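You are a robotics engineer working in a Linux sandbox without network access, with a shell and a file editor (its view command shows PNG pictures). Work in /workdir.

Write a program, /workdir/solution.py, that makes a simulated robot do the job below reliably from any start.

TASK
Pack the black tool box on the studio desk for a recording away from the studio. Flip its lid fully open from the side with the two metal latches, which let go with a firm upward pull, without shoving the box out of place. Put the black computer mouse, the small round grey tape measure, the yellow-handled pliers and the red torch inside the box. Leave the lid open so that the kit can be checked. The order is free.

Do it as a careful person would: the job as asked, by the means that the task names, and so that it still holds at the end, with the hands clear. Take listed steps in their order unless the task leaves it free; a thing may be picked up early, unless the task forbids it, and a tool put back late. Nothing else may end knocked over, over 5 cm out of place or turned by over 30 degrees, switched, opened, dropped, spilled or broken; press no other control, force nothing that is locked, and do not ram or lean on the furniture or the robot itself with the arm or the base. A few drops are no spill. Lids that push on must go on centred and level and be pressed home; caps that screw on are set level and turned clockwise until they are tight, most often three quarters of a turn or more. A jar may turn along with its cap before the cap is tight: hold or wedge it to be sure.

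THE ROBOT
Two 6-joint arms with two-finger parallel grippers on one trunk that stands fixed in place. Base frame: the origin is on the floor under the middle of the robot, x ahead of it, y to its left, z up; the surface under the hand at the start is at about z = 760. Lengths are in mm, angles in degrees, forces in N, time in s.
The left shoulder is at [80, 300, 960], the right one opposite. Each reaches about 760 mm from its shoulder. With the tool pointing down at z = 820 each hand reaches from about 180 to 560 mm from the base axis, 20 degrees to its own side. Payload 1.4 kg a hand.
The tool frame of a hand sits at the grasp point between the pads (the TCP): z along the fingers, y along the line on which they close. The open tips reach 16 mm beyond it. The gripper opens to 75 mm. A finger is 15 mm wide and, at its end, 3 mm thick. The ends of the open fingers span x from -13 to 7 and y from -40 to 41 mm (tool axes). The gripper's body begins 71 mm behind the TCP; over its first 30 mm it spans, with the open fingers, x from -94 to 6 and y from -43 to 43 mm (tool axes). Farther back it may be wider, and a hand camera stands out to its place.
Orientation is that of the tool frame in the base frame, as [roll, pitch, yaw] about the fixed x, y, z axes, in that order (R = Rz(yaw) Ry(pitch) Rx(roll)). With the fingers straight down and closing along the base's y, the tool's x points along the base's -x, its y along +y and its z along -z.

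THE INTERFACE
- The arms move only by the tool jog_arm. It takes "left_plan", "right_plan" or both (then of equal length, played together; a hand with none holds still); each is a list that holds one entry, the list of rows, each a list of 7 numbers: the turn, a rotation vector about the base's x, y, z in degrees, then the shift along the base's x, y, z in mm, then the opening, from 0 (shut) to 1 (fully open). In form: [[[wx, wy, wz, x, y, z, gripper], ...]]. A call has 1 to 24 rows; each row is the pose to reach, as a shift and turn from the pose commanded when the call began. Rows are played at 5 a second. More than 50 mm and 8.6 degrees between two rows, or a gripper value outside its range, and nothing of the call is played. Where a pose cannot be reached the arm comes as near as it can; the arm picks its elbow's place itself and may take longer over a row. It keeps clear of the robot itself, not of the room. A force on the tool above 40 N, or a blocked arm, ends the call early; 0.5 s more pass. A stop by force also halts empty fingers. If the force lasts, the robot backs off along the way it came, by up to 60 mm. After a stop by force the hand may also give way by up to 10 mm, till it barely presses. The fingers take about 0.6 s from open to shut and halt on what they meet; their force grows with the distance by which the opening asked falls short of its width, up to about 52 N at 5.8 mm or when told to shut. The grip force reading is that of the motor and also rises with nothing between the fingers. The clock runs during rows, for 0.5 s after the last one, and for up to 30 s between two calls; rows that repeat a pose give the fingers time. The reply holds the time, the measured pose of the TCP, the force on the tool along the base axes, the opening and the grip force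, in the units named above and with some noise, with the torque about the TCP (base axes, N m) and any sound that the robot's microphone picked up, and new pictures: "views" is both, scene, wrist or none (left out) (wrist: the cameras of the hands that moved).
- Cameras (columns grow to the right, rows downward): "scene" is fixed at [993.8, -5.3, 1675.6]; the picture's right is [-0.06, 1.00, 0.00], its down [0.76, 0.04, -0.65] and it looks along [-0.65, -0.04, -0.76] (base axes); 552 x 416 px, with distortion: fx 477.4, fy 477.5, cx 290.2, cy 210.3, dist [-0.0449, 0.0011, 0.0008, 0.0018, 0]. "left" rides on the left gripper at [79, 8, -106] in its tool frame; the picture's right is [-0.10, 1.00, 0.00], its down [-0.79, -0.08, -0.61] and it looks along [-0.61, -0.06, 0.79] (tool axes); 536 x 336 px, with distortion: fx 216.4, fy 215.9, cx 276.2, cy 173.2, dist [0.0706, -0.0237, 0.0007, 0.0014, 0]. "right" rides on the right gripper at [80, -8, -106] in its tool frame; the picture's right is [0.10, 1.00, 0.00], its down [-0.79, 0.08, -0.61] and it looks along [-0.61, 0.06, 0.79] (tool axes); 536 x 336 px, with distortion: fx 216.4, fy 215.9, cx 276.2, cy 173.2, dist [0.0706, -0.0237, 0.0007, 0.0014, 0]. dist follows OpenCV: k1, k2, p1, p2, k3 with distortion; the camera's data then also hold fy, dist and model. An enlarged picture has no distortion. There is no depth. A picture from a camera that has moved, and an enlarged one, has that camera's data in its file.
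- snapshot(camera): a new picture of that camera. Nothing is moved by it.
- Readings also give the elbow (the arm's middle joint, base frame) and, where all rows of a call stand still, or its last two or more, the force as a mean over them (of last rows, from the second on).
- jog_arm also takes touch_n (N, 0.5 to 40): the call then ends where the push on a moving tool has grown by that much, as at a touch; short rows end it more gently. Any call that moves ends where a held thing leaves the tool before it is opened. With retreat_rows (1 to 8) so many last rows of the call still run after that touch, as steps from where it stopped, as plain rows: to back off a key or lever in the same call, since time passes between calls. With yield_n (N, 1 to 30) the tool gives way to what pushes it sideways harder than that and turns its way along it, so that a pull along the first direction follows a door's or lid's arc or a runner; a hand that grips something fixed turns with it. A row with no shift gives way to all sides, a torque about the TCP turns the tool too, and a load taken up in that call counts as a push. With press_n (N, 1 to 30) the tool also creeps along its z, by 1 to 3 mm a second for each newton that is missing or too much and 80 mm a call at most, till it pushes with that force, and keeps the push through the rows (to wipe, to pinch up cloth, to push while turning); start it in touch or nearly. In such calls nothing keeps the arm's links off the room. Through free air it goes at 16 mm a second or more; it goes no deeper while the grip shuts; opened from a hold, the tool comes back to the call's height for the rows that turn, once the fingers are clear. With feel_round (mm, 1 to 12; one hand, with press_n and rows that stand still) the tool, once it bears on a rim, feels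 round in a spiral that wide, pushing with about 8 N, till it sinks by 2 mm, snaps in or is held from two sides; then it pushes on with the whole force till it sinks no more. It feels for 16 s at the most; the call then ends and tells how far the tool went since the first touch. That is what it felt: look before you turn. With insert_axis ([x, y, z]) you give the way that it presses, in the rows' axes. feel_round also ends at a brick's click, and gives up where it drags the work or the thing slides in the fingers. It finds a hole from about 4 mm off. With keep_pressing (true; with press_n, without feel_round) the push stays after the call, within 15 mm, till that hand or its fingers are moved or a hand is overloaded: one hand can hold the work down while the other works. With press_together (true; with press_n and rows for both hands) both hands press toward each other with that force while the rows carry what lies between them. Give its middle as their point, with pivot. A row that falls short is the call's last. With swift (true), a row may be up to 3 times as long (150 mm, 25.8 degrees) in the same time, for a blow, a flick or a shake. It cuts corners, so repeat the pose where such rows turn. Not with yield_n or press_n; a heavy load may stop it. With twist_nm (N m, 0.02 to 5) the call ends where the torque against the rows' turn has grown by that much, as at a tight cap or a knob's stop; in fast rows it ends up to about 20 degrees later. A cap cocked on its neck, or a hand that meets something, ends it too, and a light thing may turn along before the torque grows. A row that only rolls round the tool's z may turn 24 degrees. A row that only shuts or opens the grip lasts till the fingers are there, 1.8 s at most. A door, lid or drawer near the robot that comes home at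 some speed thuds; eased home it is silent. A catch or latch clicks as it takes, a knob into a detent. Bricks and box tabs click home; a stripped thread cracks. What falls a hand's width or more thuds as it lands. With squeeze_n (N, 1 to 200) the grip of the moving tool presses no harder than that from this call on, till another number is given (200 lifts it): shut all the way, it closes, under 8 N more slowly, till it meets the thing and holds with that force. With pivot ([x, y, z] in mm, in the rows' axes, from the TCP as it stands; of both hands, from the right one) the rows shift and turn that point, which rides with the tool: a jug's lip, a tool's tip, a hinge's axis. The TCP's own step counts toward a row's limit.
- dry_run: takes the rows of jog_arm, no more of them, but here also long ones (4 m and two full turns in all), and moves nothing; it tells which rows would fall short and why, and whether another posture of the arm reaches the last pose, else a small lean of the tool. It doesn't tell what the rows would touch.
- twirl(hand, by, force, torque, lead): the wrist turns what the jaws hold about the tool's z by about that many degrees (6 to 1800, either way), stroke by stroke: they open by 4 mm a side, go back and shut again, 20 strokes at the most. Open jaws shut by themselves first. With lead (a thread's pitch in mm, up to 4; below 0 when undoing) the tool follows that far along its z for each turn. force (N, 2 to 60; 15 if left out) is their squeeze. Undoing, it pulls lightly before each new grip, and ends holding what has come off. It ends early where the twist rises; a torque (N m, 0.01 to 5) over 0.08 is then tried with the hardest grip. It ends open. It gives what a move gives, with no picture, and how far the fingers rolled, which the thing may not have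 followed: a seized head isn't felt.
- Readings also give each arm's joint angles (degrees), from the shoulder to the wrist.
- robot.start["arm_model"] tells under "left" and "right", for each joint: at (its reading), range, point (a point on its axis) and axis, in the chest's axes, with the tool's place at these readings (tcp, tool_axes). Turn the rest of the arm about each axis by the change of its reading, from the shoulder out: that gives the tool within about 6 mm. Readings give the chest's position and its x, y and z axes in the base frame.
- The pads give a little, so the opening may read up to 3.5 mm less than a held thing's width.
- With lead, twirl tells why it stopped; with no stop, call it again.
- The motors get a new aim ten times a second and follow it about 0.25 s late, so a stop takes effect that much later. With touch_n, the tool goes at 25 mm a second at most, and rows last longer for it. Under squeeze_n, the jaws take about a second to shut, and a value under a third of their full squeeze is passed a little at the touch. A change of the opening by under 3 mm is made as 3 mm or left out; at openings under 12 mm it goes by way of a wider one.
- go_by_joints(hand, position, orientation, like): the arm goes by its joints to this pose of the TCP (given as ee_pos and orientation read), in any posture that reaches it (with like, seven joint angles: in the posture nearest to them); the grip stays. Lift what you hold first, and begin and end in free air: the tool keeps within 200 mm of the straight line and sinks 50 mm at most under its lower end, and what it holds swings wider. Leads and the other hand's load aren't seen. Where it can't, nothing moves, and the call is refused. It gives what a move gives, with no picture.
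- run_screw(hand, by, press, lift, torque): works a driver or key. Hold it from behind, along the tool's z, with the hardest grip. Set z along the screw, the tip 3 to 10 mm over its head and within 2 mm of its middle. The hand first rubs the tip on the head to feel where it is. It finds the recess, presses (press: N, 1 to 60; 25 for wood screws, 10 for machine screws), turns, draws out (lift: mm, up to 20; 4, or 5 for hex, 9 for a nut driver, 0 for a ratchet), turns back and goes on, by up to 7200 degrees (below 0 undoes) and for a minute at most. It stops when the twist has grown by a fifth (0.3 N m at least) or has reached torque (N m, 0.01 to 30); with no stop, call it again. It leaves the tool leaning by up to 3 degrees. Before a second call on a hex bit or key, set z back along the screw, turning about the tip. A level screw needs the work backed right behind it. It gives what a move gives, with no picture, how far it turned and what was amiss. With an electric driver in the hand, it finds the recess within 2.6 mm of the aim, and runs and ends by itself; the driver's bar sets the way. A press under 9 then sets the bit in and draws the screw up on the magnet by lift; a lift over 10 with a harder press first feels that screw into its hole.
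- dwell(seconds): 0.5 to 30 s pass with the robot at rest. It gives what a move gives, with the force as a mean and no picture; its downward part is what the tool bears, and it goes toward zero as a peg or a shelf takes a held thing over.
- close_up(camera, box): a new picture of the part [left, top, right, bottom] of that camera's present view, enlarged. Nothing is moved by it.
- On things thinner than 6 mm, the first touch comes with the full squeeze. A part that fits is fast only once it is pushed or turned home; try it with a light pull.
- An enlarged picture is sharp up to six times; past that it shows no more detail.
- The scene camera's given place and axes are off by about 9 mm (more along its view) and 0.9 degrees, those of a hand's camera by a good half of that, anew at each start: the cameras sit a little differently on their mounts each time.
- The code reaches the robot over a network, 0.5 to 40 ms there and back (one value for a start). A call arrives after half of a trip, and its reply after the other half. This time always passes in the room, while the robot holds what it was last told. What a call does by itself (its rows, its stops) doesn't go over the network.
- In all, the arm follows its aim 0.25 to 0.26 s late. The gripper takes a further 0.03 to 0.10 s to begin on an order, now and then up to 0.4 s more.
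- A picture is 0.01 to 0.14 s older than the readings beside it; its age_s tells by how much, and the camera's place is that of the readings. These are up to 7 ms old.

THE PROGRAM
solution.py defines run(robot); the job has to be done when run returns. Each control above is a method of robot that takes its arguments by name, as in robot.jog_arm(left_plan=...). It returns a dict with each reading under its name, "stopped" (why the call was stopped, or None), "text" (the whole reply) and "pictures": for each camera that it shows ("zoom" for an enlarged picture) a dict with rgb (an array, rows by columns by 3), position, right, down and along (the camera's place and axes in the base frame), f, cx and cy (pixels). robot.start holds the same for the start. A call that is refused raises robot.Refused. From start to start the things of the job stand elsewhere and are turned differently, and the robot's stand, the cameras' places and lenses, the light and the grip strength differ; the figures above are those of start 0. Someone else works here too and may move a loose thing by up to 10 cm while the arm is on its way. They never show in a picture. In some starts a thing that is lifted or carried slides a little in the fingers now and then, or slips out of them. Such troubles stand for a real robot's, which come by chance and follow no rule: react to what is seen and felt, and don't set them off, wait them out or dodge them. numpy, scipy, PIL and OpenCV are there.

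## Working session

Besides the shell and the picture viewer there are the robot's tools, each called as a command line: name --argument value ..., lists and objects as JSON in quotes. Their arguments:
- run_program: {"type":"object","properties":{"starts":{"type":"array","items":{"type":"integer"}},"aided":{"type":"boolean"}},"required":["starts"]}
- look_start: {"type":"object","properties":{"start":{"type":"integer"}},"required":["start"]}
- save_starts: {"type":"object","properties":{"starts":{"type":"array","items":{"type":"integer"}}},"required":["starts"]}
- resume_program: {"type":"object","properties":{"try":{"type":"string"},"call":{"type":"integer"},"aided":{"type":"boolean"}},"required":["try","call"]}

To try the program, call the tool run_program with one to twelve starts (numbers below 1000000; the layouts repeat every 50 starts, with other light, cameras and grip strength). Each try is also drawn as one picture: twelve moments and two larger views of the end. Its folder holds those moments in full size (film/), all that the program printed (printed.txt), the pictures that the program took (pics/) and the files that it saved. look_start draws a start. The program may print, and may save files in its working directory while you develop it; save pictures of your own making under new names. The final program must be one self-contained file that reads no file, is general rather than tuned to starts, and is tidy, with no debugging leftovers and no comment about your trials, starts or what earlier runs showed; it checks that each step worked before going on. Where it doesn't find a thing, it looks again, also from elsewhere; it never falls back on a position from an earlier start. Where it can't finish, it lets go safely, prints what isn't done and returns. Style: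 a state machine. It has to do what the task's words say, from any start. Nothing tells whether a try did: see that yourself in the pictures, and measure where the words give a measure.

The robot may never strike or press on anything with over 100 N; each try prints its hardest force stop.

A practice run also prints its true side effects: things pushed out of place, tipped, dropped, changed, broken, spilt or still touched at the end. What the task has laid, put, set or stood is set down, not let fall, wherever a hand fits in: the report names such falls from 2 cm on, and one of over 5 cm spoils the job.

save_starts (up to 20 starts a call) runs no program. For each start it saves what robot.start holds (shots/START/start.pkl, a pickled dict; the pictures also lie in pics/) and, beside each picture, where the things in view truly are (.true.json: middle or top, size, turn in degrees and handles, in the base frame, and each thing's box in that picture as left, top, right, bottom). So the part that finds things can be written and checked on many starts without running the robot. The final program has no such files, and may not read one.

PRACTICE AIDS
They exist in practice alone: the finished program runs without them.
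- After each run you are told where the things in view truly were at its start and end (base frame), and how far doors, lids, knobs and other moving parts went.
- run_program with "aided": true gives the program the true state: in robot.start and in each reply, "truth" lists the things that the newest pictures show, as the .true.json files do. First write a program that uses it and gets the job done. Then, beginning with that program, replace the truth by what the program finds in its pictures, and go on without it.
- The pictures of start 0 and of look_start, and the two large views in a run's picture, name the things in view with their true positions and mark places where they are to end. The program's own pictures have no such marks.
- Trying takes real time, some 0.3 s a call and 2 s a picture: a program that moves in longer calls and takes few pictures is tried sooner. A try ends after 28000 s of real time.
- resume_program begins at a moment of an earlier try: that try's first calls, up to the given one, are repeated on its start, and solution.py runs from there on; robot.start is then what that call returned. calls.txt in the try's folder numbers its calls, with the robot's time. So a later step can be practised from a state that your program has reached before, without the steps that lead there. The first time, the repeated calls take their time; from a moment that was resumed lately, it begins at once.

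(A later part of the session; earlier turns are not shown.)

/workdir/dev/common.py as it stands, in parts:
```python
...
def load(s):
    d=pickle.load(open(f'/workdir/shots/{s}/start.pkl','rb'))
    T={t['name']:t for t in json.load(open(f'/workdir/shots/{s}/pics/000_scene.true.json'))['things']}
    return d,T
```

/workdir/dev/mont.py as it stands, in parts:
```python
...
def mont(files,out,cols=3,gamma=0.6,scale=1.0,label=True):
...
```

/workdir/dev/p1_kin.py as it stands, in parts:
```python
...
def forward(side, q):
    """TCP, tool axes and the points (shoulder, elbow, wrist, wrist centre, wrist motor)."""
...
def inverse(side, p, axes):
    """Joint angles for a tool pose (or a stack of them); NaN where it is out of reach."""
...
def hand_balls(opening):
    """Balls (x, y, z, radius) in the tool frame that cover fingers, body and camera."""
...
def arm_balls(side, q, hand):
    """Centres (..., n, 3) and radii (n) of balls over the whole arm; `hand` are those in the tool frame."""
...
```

```bash
cd /workdir && cat dev/probe_bot.py && cat dev/sfm.py && cat dev/common.py dev/mont.py dev/fake.py && cat dev/feas.py
```

```text
import pickle
np.set_printoptions(precision=1,suppress=True,linewidth=200)
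def truth(r): return {t['name']:t for t in r.get('truth',[])}
def proj(p,X):
    d=np.array(X,float)-p['position']; z=d@p['along']
    return np.stack([p['cx']+p['f']*(d@p['right'])/z,p['cy']+p['f']*(d@p['down'])/z],-1)
class Bot:
    def __init__(s,robot):
        s.r=robot; s.last=robot.start; s.grip={k:1.0 for k in SIDES}; s.log=[]; s.aim={k:s.pose(k) for k in SIDES}; s.rng=np.random.default_rng(0); s.solids=[]
    def pose(s,side):
        return np.array(s.last[side+'_ee_pos'],float),Rotation.from_euler('xyz',s.last[side+'_orientation'],degrees=True).as_matrix()
    def q(s,side): return inverse(side,*s.pose(side))
    def call(s,name,**kw):
        r=getattr(s.r,name)(**kw)
        if 'left_ee_pos' in r: s.last=r
        s.log.append((name,kw,dict(r))); return r
    def play(s,side,poses,grip=None,views='none',**kw):
        if grip is not None: s.grip[side]=grip
        for i in range(0,len(poses),24):
            p0,R0=s.aim[side]
            rows=[[*rotvec(R@R0.T),*(p-p0),s.grip[side]] for p,R in poses[i:i+24]]
            r=s.call('jog_arm',**{side+'_plan':[np.round(rows,3).tolist()]},views=views if i+24>=len(poses) else 'none',**kw)
            s.aim[side]=poses[i:i+24][-1]
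            if r['stopped']: print('STOP',r['stopped']); s.aim[side]=s.pose(side); break
        return r
    def line(s,side,p,R=None,step=40,astep=7,**kw):
        p0,R0=s.aim[side]; p=np.array(p,float); R=R0 if R is None else R
        w=rotvec(R@R0.T)
        n=int(max(np.linalg.norm(p-p0)/step,np.linalg.norm(w)/astep))+1
        return s.play(side,[(p0+(p-p0)*t,rotmat(w*t)@R0) for t in np.arange(1,n+1)/n],**kw)
    def world(s,side):
        o='left' if side=='right' else 'right'
        c,r=arm_balls(o,s.q(o),np.array([(-20,0,-20,55),(-44,0,-90,70),(70,0,-108,35)],float))
        return [DESK_TOP,CHEST,MAST]+s.solids+[Solid(a,radius=b) for a,b in zip(c,r)]
    def go(s,side,q1,margin=35,**kw):
        q0=inverse(side,*s.aim[side]); W=s.world(side); H=hand_balls(75*s.grip[side])
        m=min(margin,clearance(side,np.array([q0,q1]),H,W).min()-2)
        path=find_path(q0,q1,lambda q:(clearance(side,q,H,W)>m)&(joint_room(q)>0),s.rng)
        if path is None: print('no path'); return None
        Q=np.vstack([joint_line(a,b,.5)[1:] for a,b in zip(path,path[1:])]); P,R,_=forward(side,Q)
        out=[]; last=s.aim[side]
        for i in range(len(Q)):
            if i==len(Q)-1 or np.linalg.norm(P[i+1]-last[0])>42 or np.linalg.norm(rotvec(R[i+1]@last[1].T))>8:
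                last=(P[i],R[i]); out.append(last)
        return s.play(side,out+[out[-1]],**kw)
    def zoom(s,cam,pic,X,h):
        u=proj(pic,X); H,W=pic['rgb'].shape[:2]; v=h*H/W
        u=[np.clip(u[0],h,W-h),np.clip(u[1],v,H-v)]
        return s.call('close_up',camera=cam,box=[int(u[0]-h),int(u[1]-v),int(u[0]+h),int(u[1]+v)])
    def save(s): pickle.dump((dict(s.r.start),s.log),open('log.pkl','wb'))
import sys,pickle,itertools,os
from p1_kin import *
from scipy.optimize import least_squares
np.set_printoptions(precision=2,suppress=True,linewidth=200)
def rays(p,uv):
    K=np.array([[p['f'],0,p['cx']],[0,p.get('fy',p['f']),p['cy']],[0,0,1]])
    n=cv2.undistortPoints(uv.reshape(-1,1,2).astype(np.float64),K,p.get('dist',np.zeros(5))).reshape(-1,2)
    return unit(np.c_[n,np.ones(len(n))])
def views(run):
    st,log=pickle.load(open(run+'/log.pkl','rb')); V=[]; prev={}
    for r in [st]+[l[2] for l in log]:
        for S in SIDES:
            if S+'_ee_pos' not in r: continue
            P=np.array(r[S+'_ee_pos']); R=Rotation.from_euler('xyz',r[S+'_orientation'],degrees=True).as_matrix(); q=inverse(S,P,R)
            if S in r['pictures']:
                p=r['pictures'][S]; C=np.c_[p['right'],p['down'],p['along']]
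                V.append(dict(S=S,p=p,q=q,mp=R.T@(p['position']-P),mR=R.T@C,dq=q-prev.get(S,q),truth=r.get('truth')))
            prev[S]=q
    return st,log,V
mask=np.full((336,536),255,np.uint8)
cv2.fillPoly(mask,[np.array([(222,138),(228,245),(315,245),(312,140),(338,140),(470,270),(440,336),(100,336),(80,260)])],0)
def match(V):
    sift=cv2.SIFT_create(1500,contrastThreshold=0.015)
    for v in V:
        g=(255*(v['p']['rgb'].mean(2)/255)**.5).astype(np.uint8)
        k,d=sift.detectAndCompute(g,mask); d=np.sqrt(d/d.sum(1,keepdims=True)); v['d']=d; v['r']=rays(v['p'],np.array([x.pt for x in k]))
    M=[]
    for i,j in itertools.combinations(range(len(V)),2):
        D=np.sqrt(np.maximum(2-2*V[i]['d']@V[j]['d'].T,0)); a=D.argmin(1); s=np.partition(D,1,axis=1)
        g=(s[:,0]<.75*s[:,1])&(D.argmin(0)[a]==np.arange(len(a)))
        if g.sum()<12: continue
        A,B=V[i]['r'][g],V[j]['r'][a[g]]
        E,m=cv2.findEssentialMat(A[:,:2]/A[:,2:],B[:,:2]/B[:,2:],np.eye(3),cv2.RANSAC,.999,1.0/216)
        if E is None or m.sum()<12: continue
        m=m.ravel()>0; idx=np.where(m)[0][:60]
        M+= [(i,j,*A[k],*B[k]) for k in idx]
    return np.array(M)
def grav(S,q):
    """gravity torque (N m) on each joint for a rough mass model"""
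    def U(q):
        P,R,pts=forward(S,q); z=pts[...,2]
        return 9.81e-3*(1.5*(z[...,0]+z[...,1])/2+1.0*(z[...,1]+z[...,2])/2+.45*z[...,2]+.4*z[...,4]+.75*(P+R@[-40,0,-100])[...,2])
    return -np.array([(U(q+e*.05)-U(q-e*.05))/np.radians(.1) for e in np.eye(6)]).T
def poses(V,x,kind):
    P=np.zeros((len(V),3));C=np.zeros((len(V),3,3))
    for a,S in enumerate(SIDES):
        I=[i for i,v in enumerate(V) if v['S']==S]; y=x[a*30:a*30+30]
        q=np.array([V[i]['q'] for i in I]); t=np.array([V[i]['t'] for i in I]); dq=np.array([V[i]['dq'] for i in I])
        qq=q+y[:6]+y[12:18]*t+y[18:24]*np.tanh(t/.05)+y[24:30]*np.tanh(dq/2)
        p,R,_=forward(S,qq); P[I]=p+R@(V[I[0]]['mp']+y[6:9]); C[I]=R@rotmat(y[9:12])@V[I[0]]['mR']
    if len(x)>60:
        w=x[60:].reshape(-1,6); C=rotmat(w[:,:3])@C; P=P+w[:,3:]
    return P,C
def epi(M,P,C):
    i,j=M[:,0].astype(int),M[:,1].astype(int)
    a=np.einsum('nij,nj->ni',C[i],M[:,2:5]); b=np.einsum('nij,nj->ni',C[j],M[:,5:8]); t=unit(P[j]-P[i])
    na,nb=np.cross(t,a),np.cross(t,b)
    return 216*(na*b).sum(1)/np.sqrt((na*na).sum(1)+(nb*nb).sum(1))
if __name__=='__main__':
  for run in sys.argv[1:]:
    st,log,V=views(run); M=match(V)
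    for v in V: v['t']=grav(v['S'],v['q'])
    print(run,len(V),len(M),np.bincount(M[:,:2].astype(int).ravel()))
    x=np.zeros(60)
    for name,sig in [('off',[3]*6+[4]*3+[.5]*3+[0]*18),('+flex',[3]*6+[4]*3+[.5]*3+[0]+[2]*5+[0]*12),('+lash',[3]*6+[4]*3+[.5]*3+[0]+[2]*5+[0]+[1]*5+[0]*6),('+dir',[3]*6+[4]*3+[.5]*3+[0]+[2]*5+[0]+[1]*5+[1]*6),('free',None)]:
        if sig is None: s=np.r_[s,np.tile([1,1,1,2,2,2],len(V))]; x=np.r_[x,np.zeros(6*len(V))]
        else: s=np.array(sig*2,float)
        f=s>0
        for sc in ((15,5,2,.7) if name=='off' else (.7,)):
            def res(y):
                z=x.copy(); z[f]=y; e=epi(M,*poses(V,z,0)); return np.r_[np.sign(e)*np.sqrt(np.log1p((e/sc)**2)),y/s[f]]
            x[f]=least_squares(res,x[f],max_nfev=25).x
        e=abs(epi(M,*poses(V,x,0))); print(name,'med %.2f  <1px %.2f'%(np.median(e),(e<1).mean()))
        if name in('off','+dir'): print(x[:30]);print(x[30:60])
    print(np.sqrt((x[60:].reshape(-1,6)**2).mean(0)))
    pickle.dump((x,poses(V,x,0)),open(run+'/sfm.pkl','wb'))
import json,pickle,glob,numpy as np,cv2
def load(s):
    d=pickle.load(open(f'/workdir/shots/{s}/start.pkl','rb'))
    T={t['name']:t for t in json.load(open(f'/workdir/shots/{s}/pics/000_scene.true.json'))['things']}
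    return d,T
import sys,cv2,numpy as np,os
def mont(files,out,cols=3,gamma=0.6,scale=1.0,label=True):
    ims=[]
    for f in files:
        i=cv2.imread(f) if isinstance(f,str) else f
        i=(255*(i/255.)**gamma).astype(np.uint8)
        if scale!=1: i=cv2.resize(i,None,fx=scale,fy=scale,interpolation=cv2.INTER_AREA if scale<1 else cv2.INTER_CUBIC)
        if isinstance(f,str) and label: cv2.putText(i,os.path.basename(f)[:-4],(3,14),0,0.5,(0,255,255),1)
        ims.append(i)
    h=max(i.shape[0] for i in ims); w=max(i.shape[1] for i in ims)
    rows=(len(ims)+cols-1)//cols
    M=np.zeros((rows*h,cols*w,3),np.uint8)
    for k,i in enumerate(ims): M[k//cols*h:k//cols*h+i.shape[0],k%cols*w:k%cols*w+i.shape[1]]=i
    cv2.imwrite(out,M)
if __name__=='__main__':
    import argparse
    a=argparse.ArgumentParser(); a.add_argument('f',nargs='+'); a.add_argument('-c',type=int,default=3); a.add_argument('-g',type=float,default=.6); a.add_argument('-s',type=float,default=1); a.add_argument('-o',default='/workdir/view/v.png')
    a=a.parse_args(); mont(a.f,a.o,a.c,a.g,a.s)
import sys,runpy,pickle,json,numpy as np,os,io,contextlib
from scipy.spatial.transform import Rotation as Rot
class Fake:
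    class Refused(Exception): pass
    def __init__(s,n):
        s.start=pickle.load(open(f'/workdir/shots/{n}/start.pkl','rb'))
        s.start['truth']=json.load(open(f'/workdir/shots/{n}/pics/000_scene.true.json'))['things']; s.s=dict(s.start)
    def __getattr__(s,name):
        def f(**kw):
            s.s=dict(s.s)
            for side in('left','right'):
                if side+'_plan' in kw:
                    w=np.array(kw[side+'_plan'][0][-1])
                    s.s[side+'_ee_pos']=list(np.array(s.s[side+'_ee_pos'])+w[3:6])
                    s.s[side+'_orientation']=list((Rot.from_rotvec(w[:3],degrees=True)*Rot.from_euler('xyz',s.s[side+'_orientation'],degrees=True)).as_euler('xyz',degrees=True))
                    s.s[side+'_gripper_width']=75*w[6]
            return s.s
        return f
if __name__=='__main__':
    g=runpy.run_path('/workdir/solution.py'); os.chdir('/tmp')
    with contextlib.redirect_stdout(io.StringIO()): g['run'](Fake(int(sys.argv[1])))
    print('fake ok')
from p1_kin import *
from common import load
import json,sys
def allT(s):
    A={}
    for c in ['left','right','scene']:
        for t in json.load(open(f'/workdir/shots/{s}/pics/000_{c}.true.json'))['things']: A[t['name']]=t
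    return A
def boxsol(c,yaw,ang,hollow):
    B=turn(UP,yaw); o=np.array([c[0],c[1],0.]); L=turn(-B[:,0],ang); piv=o+B@[0,106,884]
    S=[Solid(piv+L@B@(np.array(p)-[0,106,884]),h,L@B,r) for p,h,r in [((0,0,905.5),(192,96,13.5),8),((0,0,940),(74,6,8),5)]]
    if hollow: S+=[Solid(o+B@p,h,B) for p,h in [((0,102,822),(200,2,61)),((0,-102,822),(200,2,61)),((198,0,822),(2,104,61)),((-198,0,822),(2,104,61))]]
    else: S+=[Solid(o+B@[0,0,822],(200,106,61),B)]
    return S
def thing(t): return Solid(t['centre'],np.array(t['size'])/2*[1,1.4 if t['name']=='pliers' else 1,1],turn(UP,t['yaw']))
G={'computer mouse':(90,780,(-10,0,10),56,32),'tape measure':(0,800,(-10,0,10),36,16),'torch':(0,779,(-25,-12,0,12,25),84,20),'pliers':(0,778,(-8,0,8),90,28)}
if __name__=='__main__':
  for s in range(50):
    T=allT(s); c=T['tool box']['centre']; yaw=T['tool box']['yaw']; o=f'{s:2d} {"A" if -135<yaw<-45 else "B" if 45<yaw<135 else "C"} '
    tum=np.array(T['tumbler']['centre']); dis=[Solid(tum,(0,0,10),radius=45),Solid(tum+[30,-120,0],(0,0,5),radius=55),Solid(tum+[100,900,60],(0,0,75),radius=35),Solid(tum+[220,140,-25],(80,150,20))]
    for n,(da,z,leans,hl,hw) in G.items():
        t=T[n]; o+=n[:5]+':'
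        for S in SIDES:
            g=grid([0,180],np.arange(-45,61,7.5),leans); R=np.array([tool_axes(t['yaw']+da+a,b,l) for a,b,l in g]); p=np.array([*t['centre'][:2],z])
            q=inverse(S,p,R); q2=inverse(S,p-R[:,:,2]*60,R); ok=(joint_room(q)>4)&(joint_room(q2)>2); H=hand_balls(75 if hw>25 else 60)
            oth=[thing(T[m]) for m in G if m!=n]+dis+[CHEST]; res=''
            for ang in (0,105):
                W=oth+boxsol(c,yaw,ang,False); cl=np.minimum(clearance(S,q,H,W),clearance(S,q2,H,W)); good=ok&(cl>8)&(clearance(S,q,H,[DESK_TOP])>-3)
                if ang==0: g0=good
                res+='%d'%min(9,good.sum())
            # placements
            pl=grid(np.arange(-170,171,20),np.arange(-80,81,20),np.arange(0,360,15)); B=turn(UP,yaw)
            ca,sa=abs(np.cos(np.radians(pl[:,2]))),abs(np.sin(np.radians(pl[:,2])))
            pl=pl[(abs(pl[:,0])+ca*(hl-hw)+hw<188)&(abs(pl[:,1])+sa*(hl-hw)+hw<92)]
            P=np.c_[pl[:,:2],0*pl[:,0]]@B.T+[c[0],c[1],z+4]; W=boxsol(c,yaw,105,True)+dis+[CHEST]; best=0
            for k in np.where(g0&(g[:,2]==0))[0][:0].tolist() or {g[k,1]:k for k in np.where(g0&(g[:,2]==0))[0]}.values():
                RR=turn(UP,yaw+pl[:,2])@tool_axes(0,g[k,1]); qa=inverse(S,P,RR); m=joint_room(qa)>4
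                if m.any():
                    m[m]=clearance(S,qa[m],hand_balls(2*hw+12),W)>12
                    best=max(best,len(set(map(tuple,pl[m,:2]))))
            o+=f'{S[0]}{res}/{best:<3d}' if g0.any() else ' '*7
        o+='|'
    print(o)
```

```bash
cd /workdir && ls runs/016_start22 runs/016_start22/pics && tail -30 solution.py && python3 dev/mont.py runs/016_start22/pics/*zoom*.png -c 2 -g 0.55
```

```text
runs/016_start22:
calls.txt
film
film.png
log.pkl
pics
printed.txt
solution.py

runs/016_start22/pics:
000_left.json
000_left.png
000_right.json
000_right.png
000_scene.json
000_scene.png
006_left.json
006_left.png
007_zoom.json
007_zoom.png
009_left.json
009_left.png
010_zoom.json
010_zoom.png
013_left.json
013_left.png
014_zoom.json
014_zoom.png
016_left.json
016_left.png
017_zoom.json
017_zoom.png
        m=min(margin,clearance(side,np.array([q0,q1]),H,W).min()-2)
        path=find_path(q0,q1,lambda q:(clearance(side,q,H,W)>m)&(joint_room(q)>0),s.rng)
        if path is None: print('no path'); return None
        Q=np.vstack([joint_line(a,b,.5)[1:] for a,b in zip(path,path[1:])]); P,R,_=forward(side,Q)
        out=[]; last=s.aim[side]
        for i in range(len(Q)):
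            if i==len(Q)-1 or np.linalg.norm(P[i+1]-last[0])>42 or np.linalg.norm(rotvec(R[i+1]@last[1].T))>8:
                last=(P[i],R[i]); out.append(last)
        return s.play(side,out+[out[-1]],**kw)
    def zoom(s,cam,pic,X,h):
        u=proj(pic,X); H,W=pic['rgb'].shape[:2]; v=h*H/W
        u=[np.clip(u[0],h,W-h),np.clip(u[1],v,H-v)]
        return s.call('close_up',camera=cam,box=[int(u[0]-h),int(u[1]-v),int(u[0]+h),int(u[1]+v)])
    def save(s): pickle.dump((dict(s.r.start),s.log),open('log.pkl','wb'))
def run(robot):
    b=Bot(robot); T=truth(robot.start); sc=robot.start['pictures']['scene']
    B=T['tool box']; c=np.array(B['centre'])
    b.solids=[Solid([c[0],c[1],860],[200,108,100],turn(UP,B['yaw'])),Solid([600,0,760],[450,900,100]),Solid([670,480,860],[130,130,120])]
    try:
        for S in SIDES:
            p,R=b.pose(S); b.line(S,[p[0],p[1],max(p[2],990)])
        S='right'
        # left camera looks along -y at the right arm
        z=unit([0.0,-1,-.3]); x=unit(np.cross([1,0,0],z)); x=x*np.sign(-x[2]); R=np.c_[x,np.cross(z,x),z]
        q=inverse('left',np.array([330,-10,1170.]),R); print(q); assert joint_room(q)>0
        b.go('left',q)
        for qq in ([0,20,80,80,0,0],[0,20,80,80,0,90],[0,10,80,10,0,0],[0,10,80,10,60,0]):
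            b.go(S,np.array(qq,float)); r=b.call('snapshot',camera='left')
            pts=forward(S,b.q(S))[2]; b.zoom('left',r['pictures']['left'],pts[2]*.8+pts[1]*.2+[0,0,-50],130)
    finally: b.save()
```

View /workdir/view/v.png

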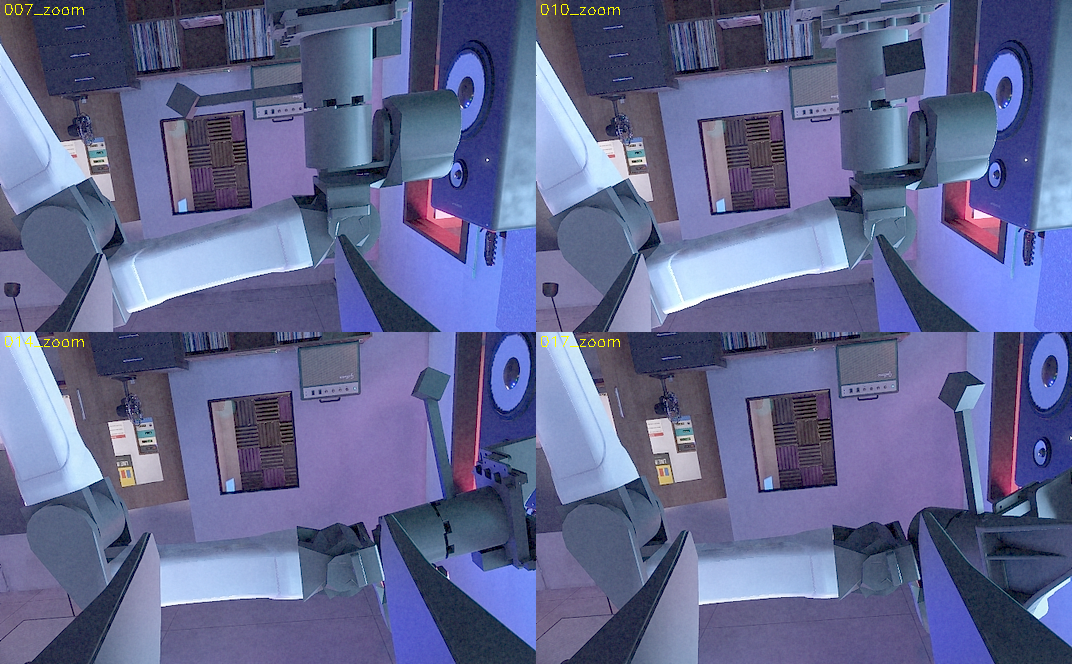

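```bash
cd /workdir && cat > dev/ov_arm.py <<'E'
import pickle,sys
from p1_kin import *
from mont import mont
st,log=pickle.load(open('/workdir/runs/016_start22/log.pkl','rb'))
ims=[]
last=st
for n,kw,r in log:
    if 'right_ee_pos' in r: last=r
    if n=='close_up':
        p=r['pictures']['zoom']
        P=np.array(last['right_ee_pos']); R=Rotation.from_euler('xyz',last['right_orientation'],degrees=True).as_matrix(); q=inverse('right',P,R)
        c,rad=arm_balls('right',q,hand_balls(75))
        im=cv2.resize((255*(p['rgb'][...,::-1]/255)**.55).astype(np.uint8),None,fx=1.5,fy=1.5)
        for a,b in zip(c,rad):
            d=a-p['position']; z=d@p['along']; u=(p['cx']+p['f']*(d@p['right'])/z)*1.5,(p['cy']+p['f']*(d@p['down'])/z)*1.5
            cv2.circle(im,(int(u[0]),int(u[1])),int(1.5*p['f']*b/z),(0,255,255),1)
        for a in forward('right',q)[2]:
            d=a-p['position']; z=d@p['along']; u=(p['cx']+p['f']*(d@p['right'])/z)*1.5,(p['cy']+p['f']*(d@p['down'])/z)*1.5
            cv2.circle(im,(int(u[0]),int(u[1])),3,(0,0,255),-1)
        print(1.5*p['f']/z)
        ims.append(im[::-1,::-1].copy())
mont(ims,'/workdir/view/v.png',2,1)
E
cd dev && python3 ov_arm.py
```

```text
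1.7240293487997342
1.7210397293704125
1.497775906264649
1.4963493162924197
```

View /workdir/view/v.png

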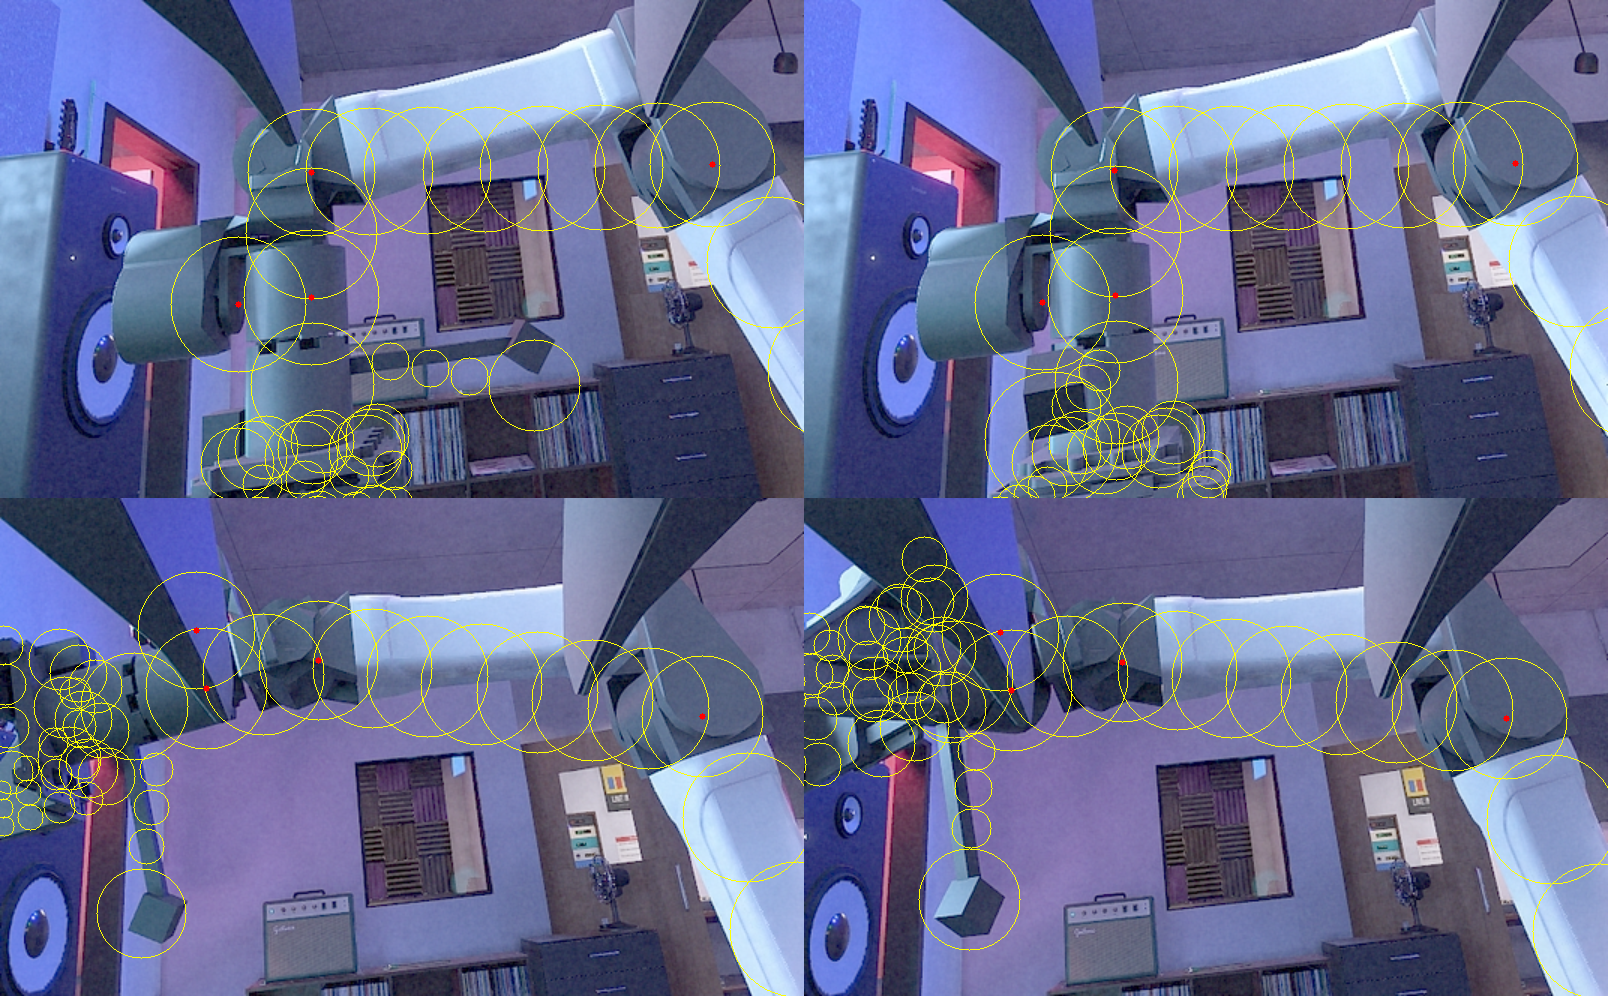

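```bash
cd /workdir && python3 - <<'E'
import json
d=json.load(open('shots/40/pics/000_scene.true.json'))
for k,v in d.items():
    if k!='things': print(k,v)
for t in d['things']: print(t)
E
ls runs/007_start40/pics runs/008_start40/pics runs/009_start47/pics runs/006_start40/pics | grep png | tr '\n' ' '; cat runs/014_start40/printed.txt | head -60
```

```text
time_s 0.0
{'name': 'tool box lid', 'centre': [509.0, 60.0, 927.0], 'handles': [[403.0, 60.0, 890.0]], 'moves': 'turns', 'axis': [0.0, 1.0, 0.0], 'pivot': [616.0, 60.0, 884.0], 'now': -0.0, 'shut_open': [0.0, 105.0], 'box': [285, 212, 506, 357]}
{'name': 'computer mouse', 'centre': [570.0, -240.0, 779.0], 'size': [63.0, 112.0, 38.0], 'yaw': -1.0, 'tilt': 0, 'foot_top_z': [760.0, 798.0], 'box': [233, 352, 286, 387]}
{'name': 'tool box', 'centre': [510.0, 60.0, 821.0], 'size': [400.0, 208.0, 123.0], 'yaw': -90.0, 'tilt': 0, 'foot_top_z': [760.0, 883.0], 'box': [285, 270, 496, 372]}
{'name': 'tape measure', 'centre': [335.0, 205.0, 793.0], 'size': [72.0, 32.0, 67.0], 'yaw': -14.0, 'tilt': 1, 'foot_top_z': [760.0, 827.0], 'box': [398, 211, 420, 226]}
{'name': 'pliers', 'centre': [389.0, -395.0, 768.0], 'size': [173.0, 40.0, 16.0], 'yaw': 54.0, 'tilt': 1, 'foot_top_z': [758.0, 777.0], 'handles': [[359.0, -423.0, 767.0]], 'box': [137, 302, 211, 321]}
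{'name': 'torch', 'centre': [323.0, -24.0, 782.0], 'size': [167.0, 44.0, 44.0], 'yaw': 70.0, 'tilt': 0, 'foot_top_z': [760.0, 804.0], 'handles': [[316.0, -46.0, 778.0]], 'box': [287, 238, 351, 252]}
{'name': 'tumbler', 'centre': [540.0, -460.0, 806.0], 'size': [80.0, 78.0, 92.0], 'yaw': -90.0, 'tilt': 0, 'foot_top_z': [760.0, 852.0], 'box': [121, 352, 171, 403]}
{'name': 'notepad', 'centre': [430.0, 480.0, 764.0], 'size': [210.0, 297.0, 8.0], 'yaw': -90.0, 'tilt': 0, 'foot_top_z': [760.0, 768.0], 'box': [459, 183, 588, 299]}
{'name': 'mug', 'centre': [570.0, -580.0, 807.0], 'size': [116.0, 78.0, 95.0], 'yaw': -30.0, 'tilt': 0, 'foot_top_z': [760.0, 855.0], 'handles': [[616.0, -607.0, 815.0]], 'box': [61, 374, 119, 435]}
{'name': 'controller record key', 'centre': [720.0, -234.0, 794.0], 'handles': [[720.0, -234.0, 798.0]], 'moves': 'slides', 'axis': [0.0, 0.0, -1.0], 'now': -0.0, 'shut_open': [0.0, 3.0]}
{'name': 'controller arm key', 'centre': [720.0, -200.0, 794.0], 'handles': [[720.0, -200.0, 798.0]], 'moves': 'slides', 'axis': [0.0, 0.0, -1.0], 'now': -0.0, 'shut_open': [0.0, 3.0], 'box': [292, 430, 305, 437]}
{'name': 'water bottle', 'centre': [640.0, 440.0, 866.0], 'size': [64.0, 64.0, 213.0], 'yaw': -90.0, 'tilt': 0, 'foot_top_z': [760.0, 973.0], 'box': [543, 273, 588, 328]}
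{'name': 'transport controller', 'centre': [760.0, -320.0, 775.0], 'size': [300.0, 160.0, 30.0], 'yaw': -90.0, 'tilt': 0, 'foot_top_z': [760.0, 790.0], 'box': [226, 412, 315, 437]}
000_left.png 000_right.png 000_scene.png 003_zoom.png 006_zoom.png 009_zoom.png 000_left.png 000_right.png 000_scene.png 002_right.png 003_right.png 000_left.png 000_right.png 000_scene.png 005_zoom.png 008_zoom.png 012_zoom.png 015_zoom.png 019_zoom.png 020_right.png 021_right.png 023_right.png 024_right.png 025_right.png 026_right.png 028_right.png 029_right.png 030_right.png 032_zoom.png 000_left.png 000_right.png 000_scene.png 005_right.png 006_zoom.png 007_right.png 008_scene.png 009_right.png 010_scene.png 011_right.png 012_scene.png 013_right.png 014_scene.png 015_right.png 016_scene.png 017_right.png 018_scene.png 019_right.png 020_scene.png 021_right.png 022_scene.png 023_right.png 024_scene.png soft tcp [505.2 101.6 988. ] [-175.8, 35.7, 95.1] F [1.6, 0.7, -10.2] 22.4 lid 13.7 box [489.0, 68.0, 823.0] -83.0 1 []
up tcp [511.6 102.4 994.6] [-178.2, 36.2, 93.8] F [6.2, -0.5, -8.2] 22.4 lid 18.5 box [486.0, 68.0, 822.0] -83.0 0 []
up tcp [513.  103.  996.8] [-178.6, 36.1, 93.6] F [-8.8, 1.6, -12.1] 22.0 lid 20.2 box [483.0, 68.0, 822.0] -83.0 0 []
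up tcp [512.6 103.3 996.7] [-179.0, 36.3, 93.5] F [2.9, -0.5, -7.5] 22.0 lid 20.0 box [483.0, 68.0, 822.0] -83.0 0 []
up tcp [514.5 103.4 999.5] [-179.5, 36.3, 93.3] F [-1.3, 0.6, -9.9] 22.0 lid 21.9 box [482.0, 68.0, 822.0] -83.0 0 []
up tcp [ 516.2  103.6 1000.5] [-179.6, 36.3, 93.3] F [-2.4, 1.3, -10.0] 22.0 lid 22.8 box [482.0, 68.0, 822.0] -83.0 0 []
up tcp [ 516.4  103.9 1000.6] [-179.7, 36.4, 93.2] F [3.2, 0.0, -6.3] 22.0 lid 22.8 box [482.0, 68.0, 822.0] -83.0 0 []
up tcp [ 517.5  104.4 1001.5] [-179.8, 36.4, 93.3] F [-6.0, 1.5, -10.7] 22.0 lid 23.5 box [482.0, 68.0, 822.0] -83.0 0 []
open tcp [ 517.5   95.9 1019.8] [178.0, 39.8, 91.4] F [1.7, 0.5, -1.7] 52.1 lid 2.0 box [482.0, 68.0, 822.0] -83.0 0 []
 tcp [ 517.6   95.8 1020.2] [177.9, 39.8, 91.4] F [1.4, 0.1, -1.5] 52.1 lid 2.0 box [482.0, 68.0, 822.0] -83.0 0 []
```

```bash
cd /workdir && python3 dev/mont.py runs/006_start40/pics/*zoom.png runs/009_start47/pics/006_zoom.png runs/009_start47/pics/007_right.png runs/015_start1/pics/$(ls runs/015_start1/pics | grep zoom.png | head -1) -c 3 -g 0.5; cat runs/014_start40/solution.py | sed -n '/^def run/,$p'; cat runs/014_start40/calls.txt | cut -c1-150 | head -40
```

```text
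def run(robot):
    b=Bot(robot); T=truth(robot.start); S='left'; b.grip[S]=0
    def tr(tag=''):
        r=b.last; t=truth(r); print(tag,'tcp',b.pose(S)[0],r[S+'_orientation'],'F',r[S+'_force'],r[S+'_gripper_width'],'lid',t['tool box lid']['now'],'box',t['tool box']['centre'],t['tool box']['yaw'],t['tool box']['tilt'],[l for l in r['text'].split('\n') if 'sound' in l or 'hear' in l])
    try:
        b.play(S,[b.pose(S)]*2,squeeze_n=12); tr('soft')
        for i in range(7):
            p,_=b.pose(S)
            b.play(S,[(p+[3,0,1.5],b.pose(S)[1]),(p+[8,-1,3],b.pose(S)[1])],views='wrist' if i%4==3 else 'none');  tr('up')
        b.call('snapshot',camera='scene')
        b.play(S,[b.pose(S)]*2,grip=0.7,views='both'); tr('open')
        b.call('dwell',seconds=2); tr()
    finally: b.save()
1 1.1 s jog_arm
2 2.5 s jog_arm
3 5.6 s jog_arm
4 6.7 s jog_arm
5 7.4 s jog_arm
6 8.2 s jog_arm
7 8.9 s jog_arm
8 9.6 s jog_arm
9 10.3 s jog_arm
10 11.0 s jog_arm
11 11.8 s jog_arm
12 12.5 s jog_arm
13 13.3 s jog_arm
14 13.3 s close_up
15 14.4 s jog_arm
16 15.3 s jog_arm
17 16.3 s jog_arm
18 17.2 s jog_arm
19 18.1 s jog_arm
20 19.0 s jog_arm
21 19.9 s jog_arm
22 20.9 s jog_arm
23 21.8 s jog_arm
24 22.7 s jog_arm
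25 23.6 s jog_arm
26 24.5 s jog_arm
27 25.5 s jog_arm
28 26.4 s jog_arm
29 27.3 s jog_arm
30 28.2 s jog_arm
31 29.3 s jog_arm
32 30.3 s jog_arm
33 31.2 s jog_arm
34 32.1 s jog_arm
35 33.0 s jog_arm
36 34.0 s jog_arm
37 34.9 s jog_arm
38 35.8 s jog_arm
39 36.8 s jog_arm
40 36.8 s snapshot
```

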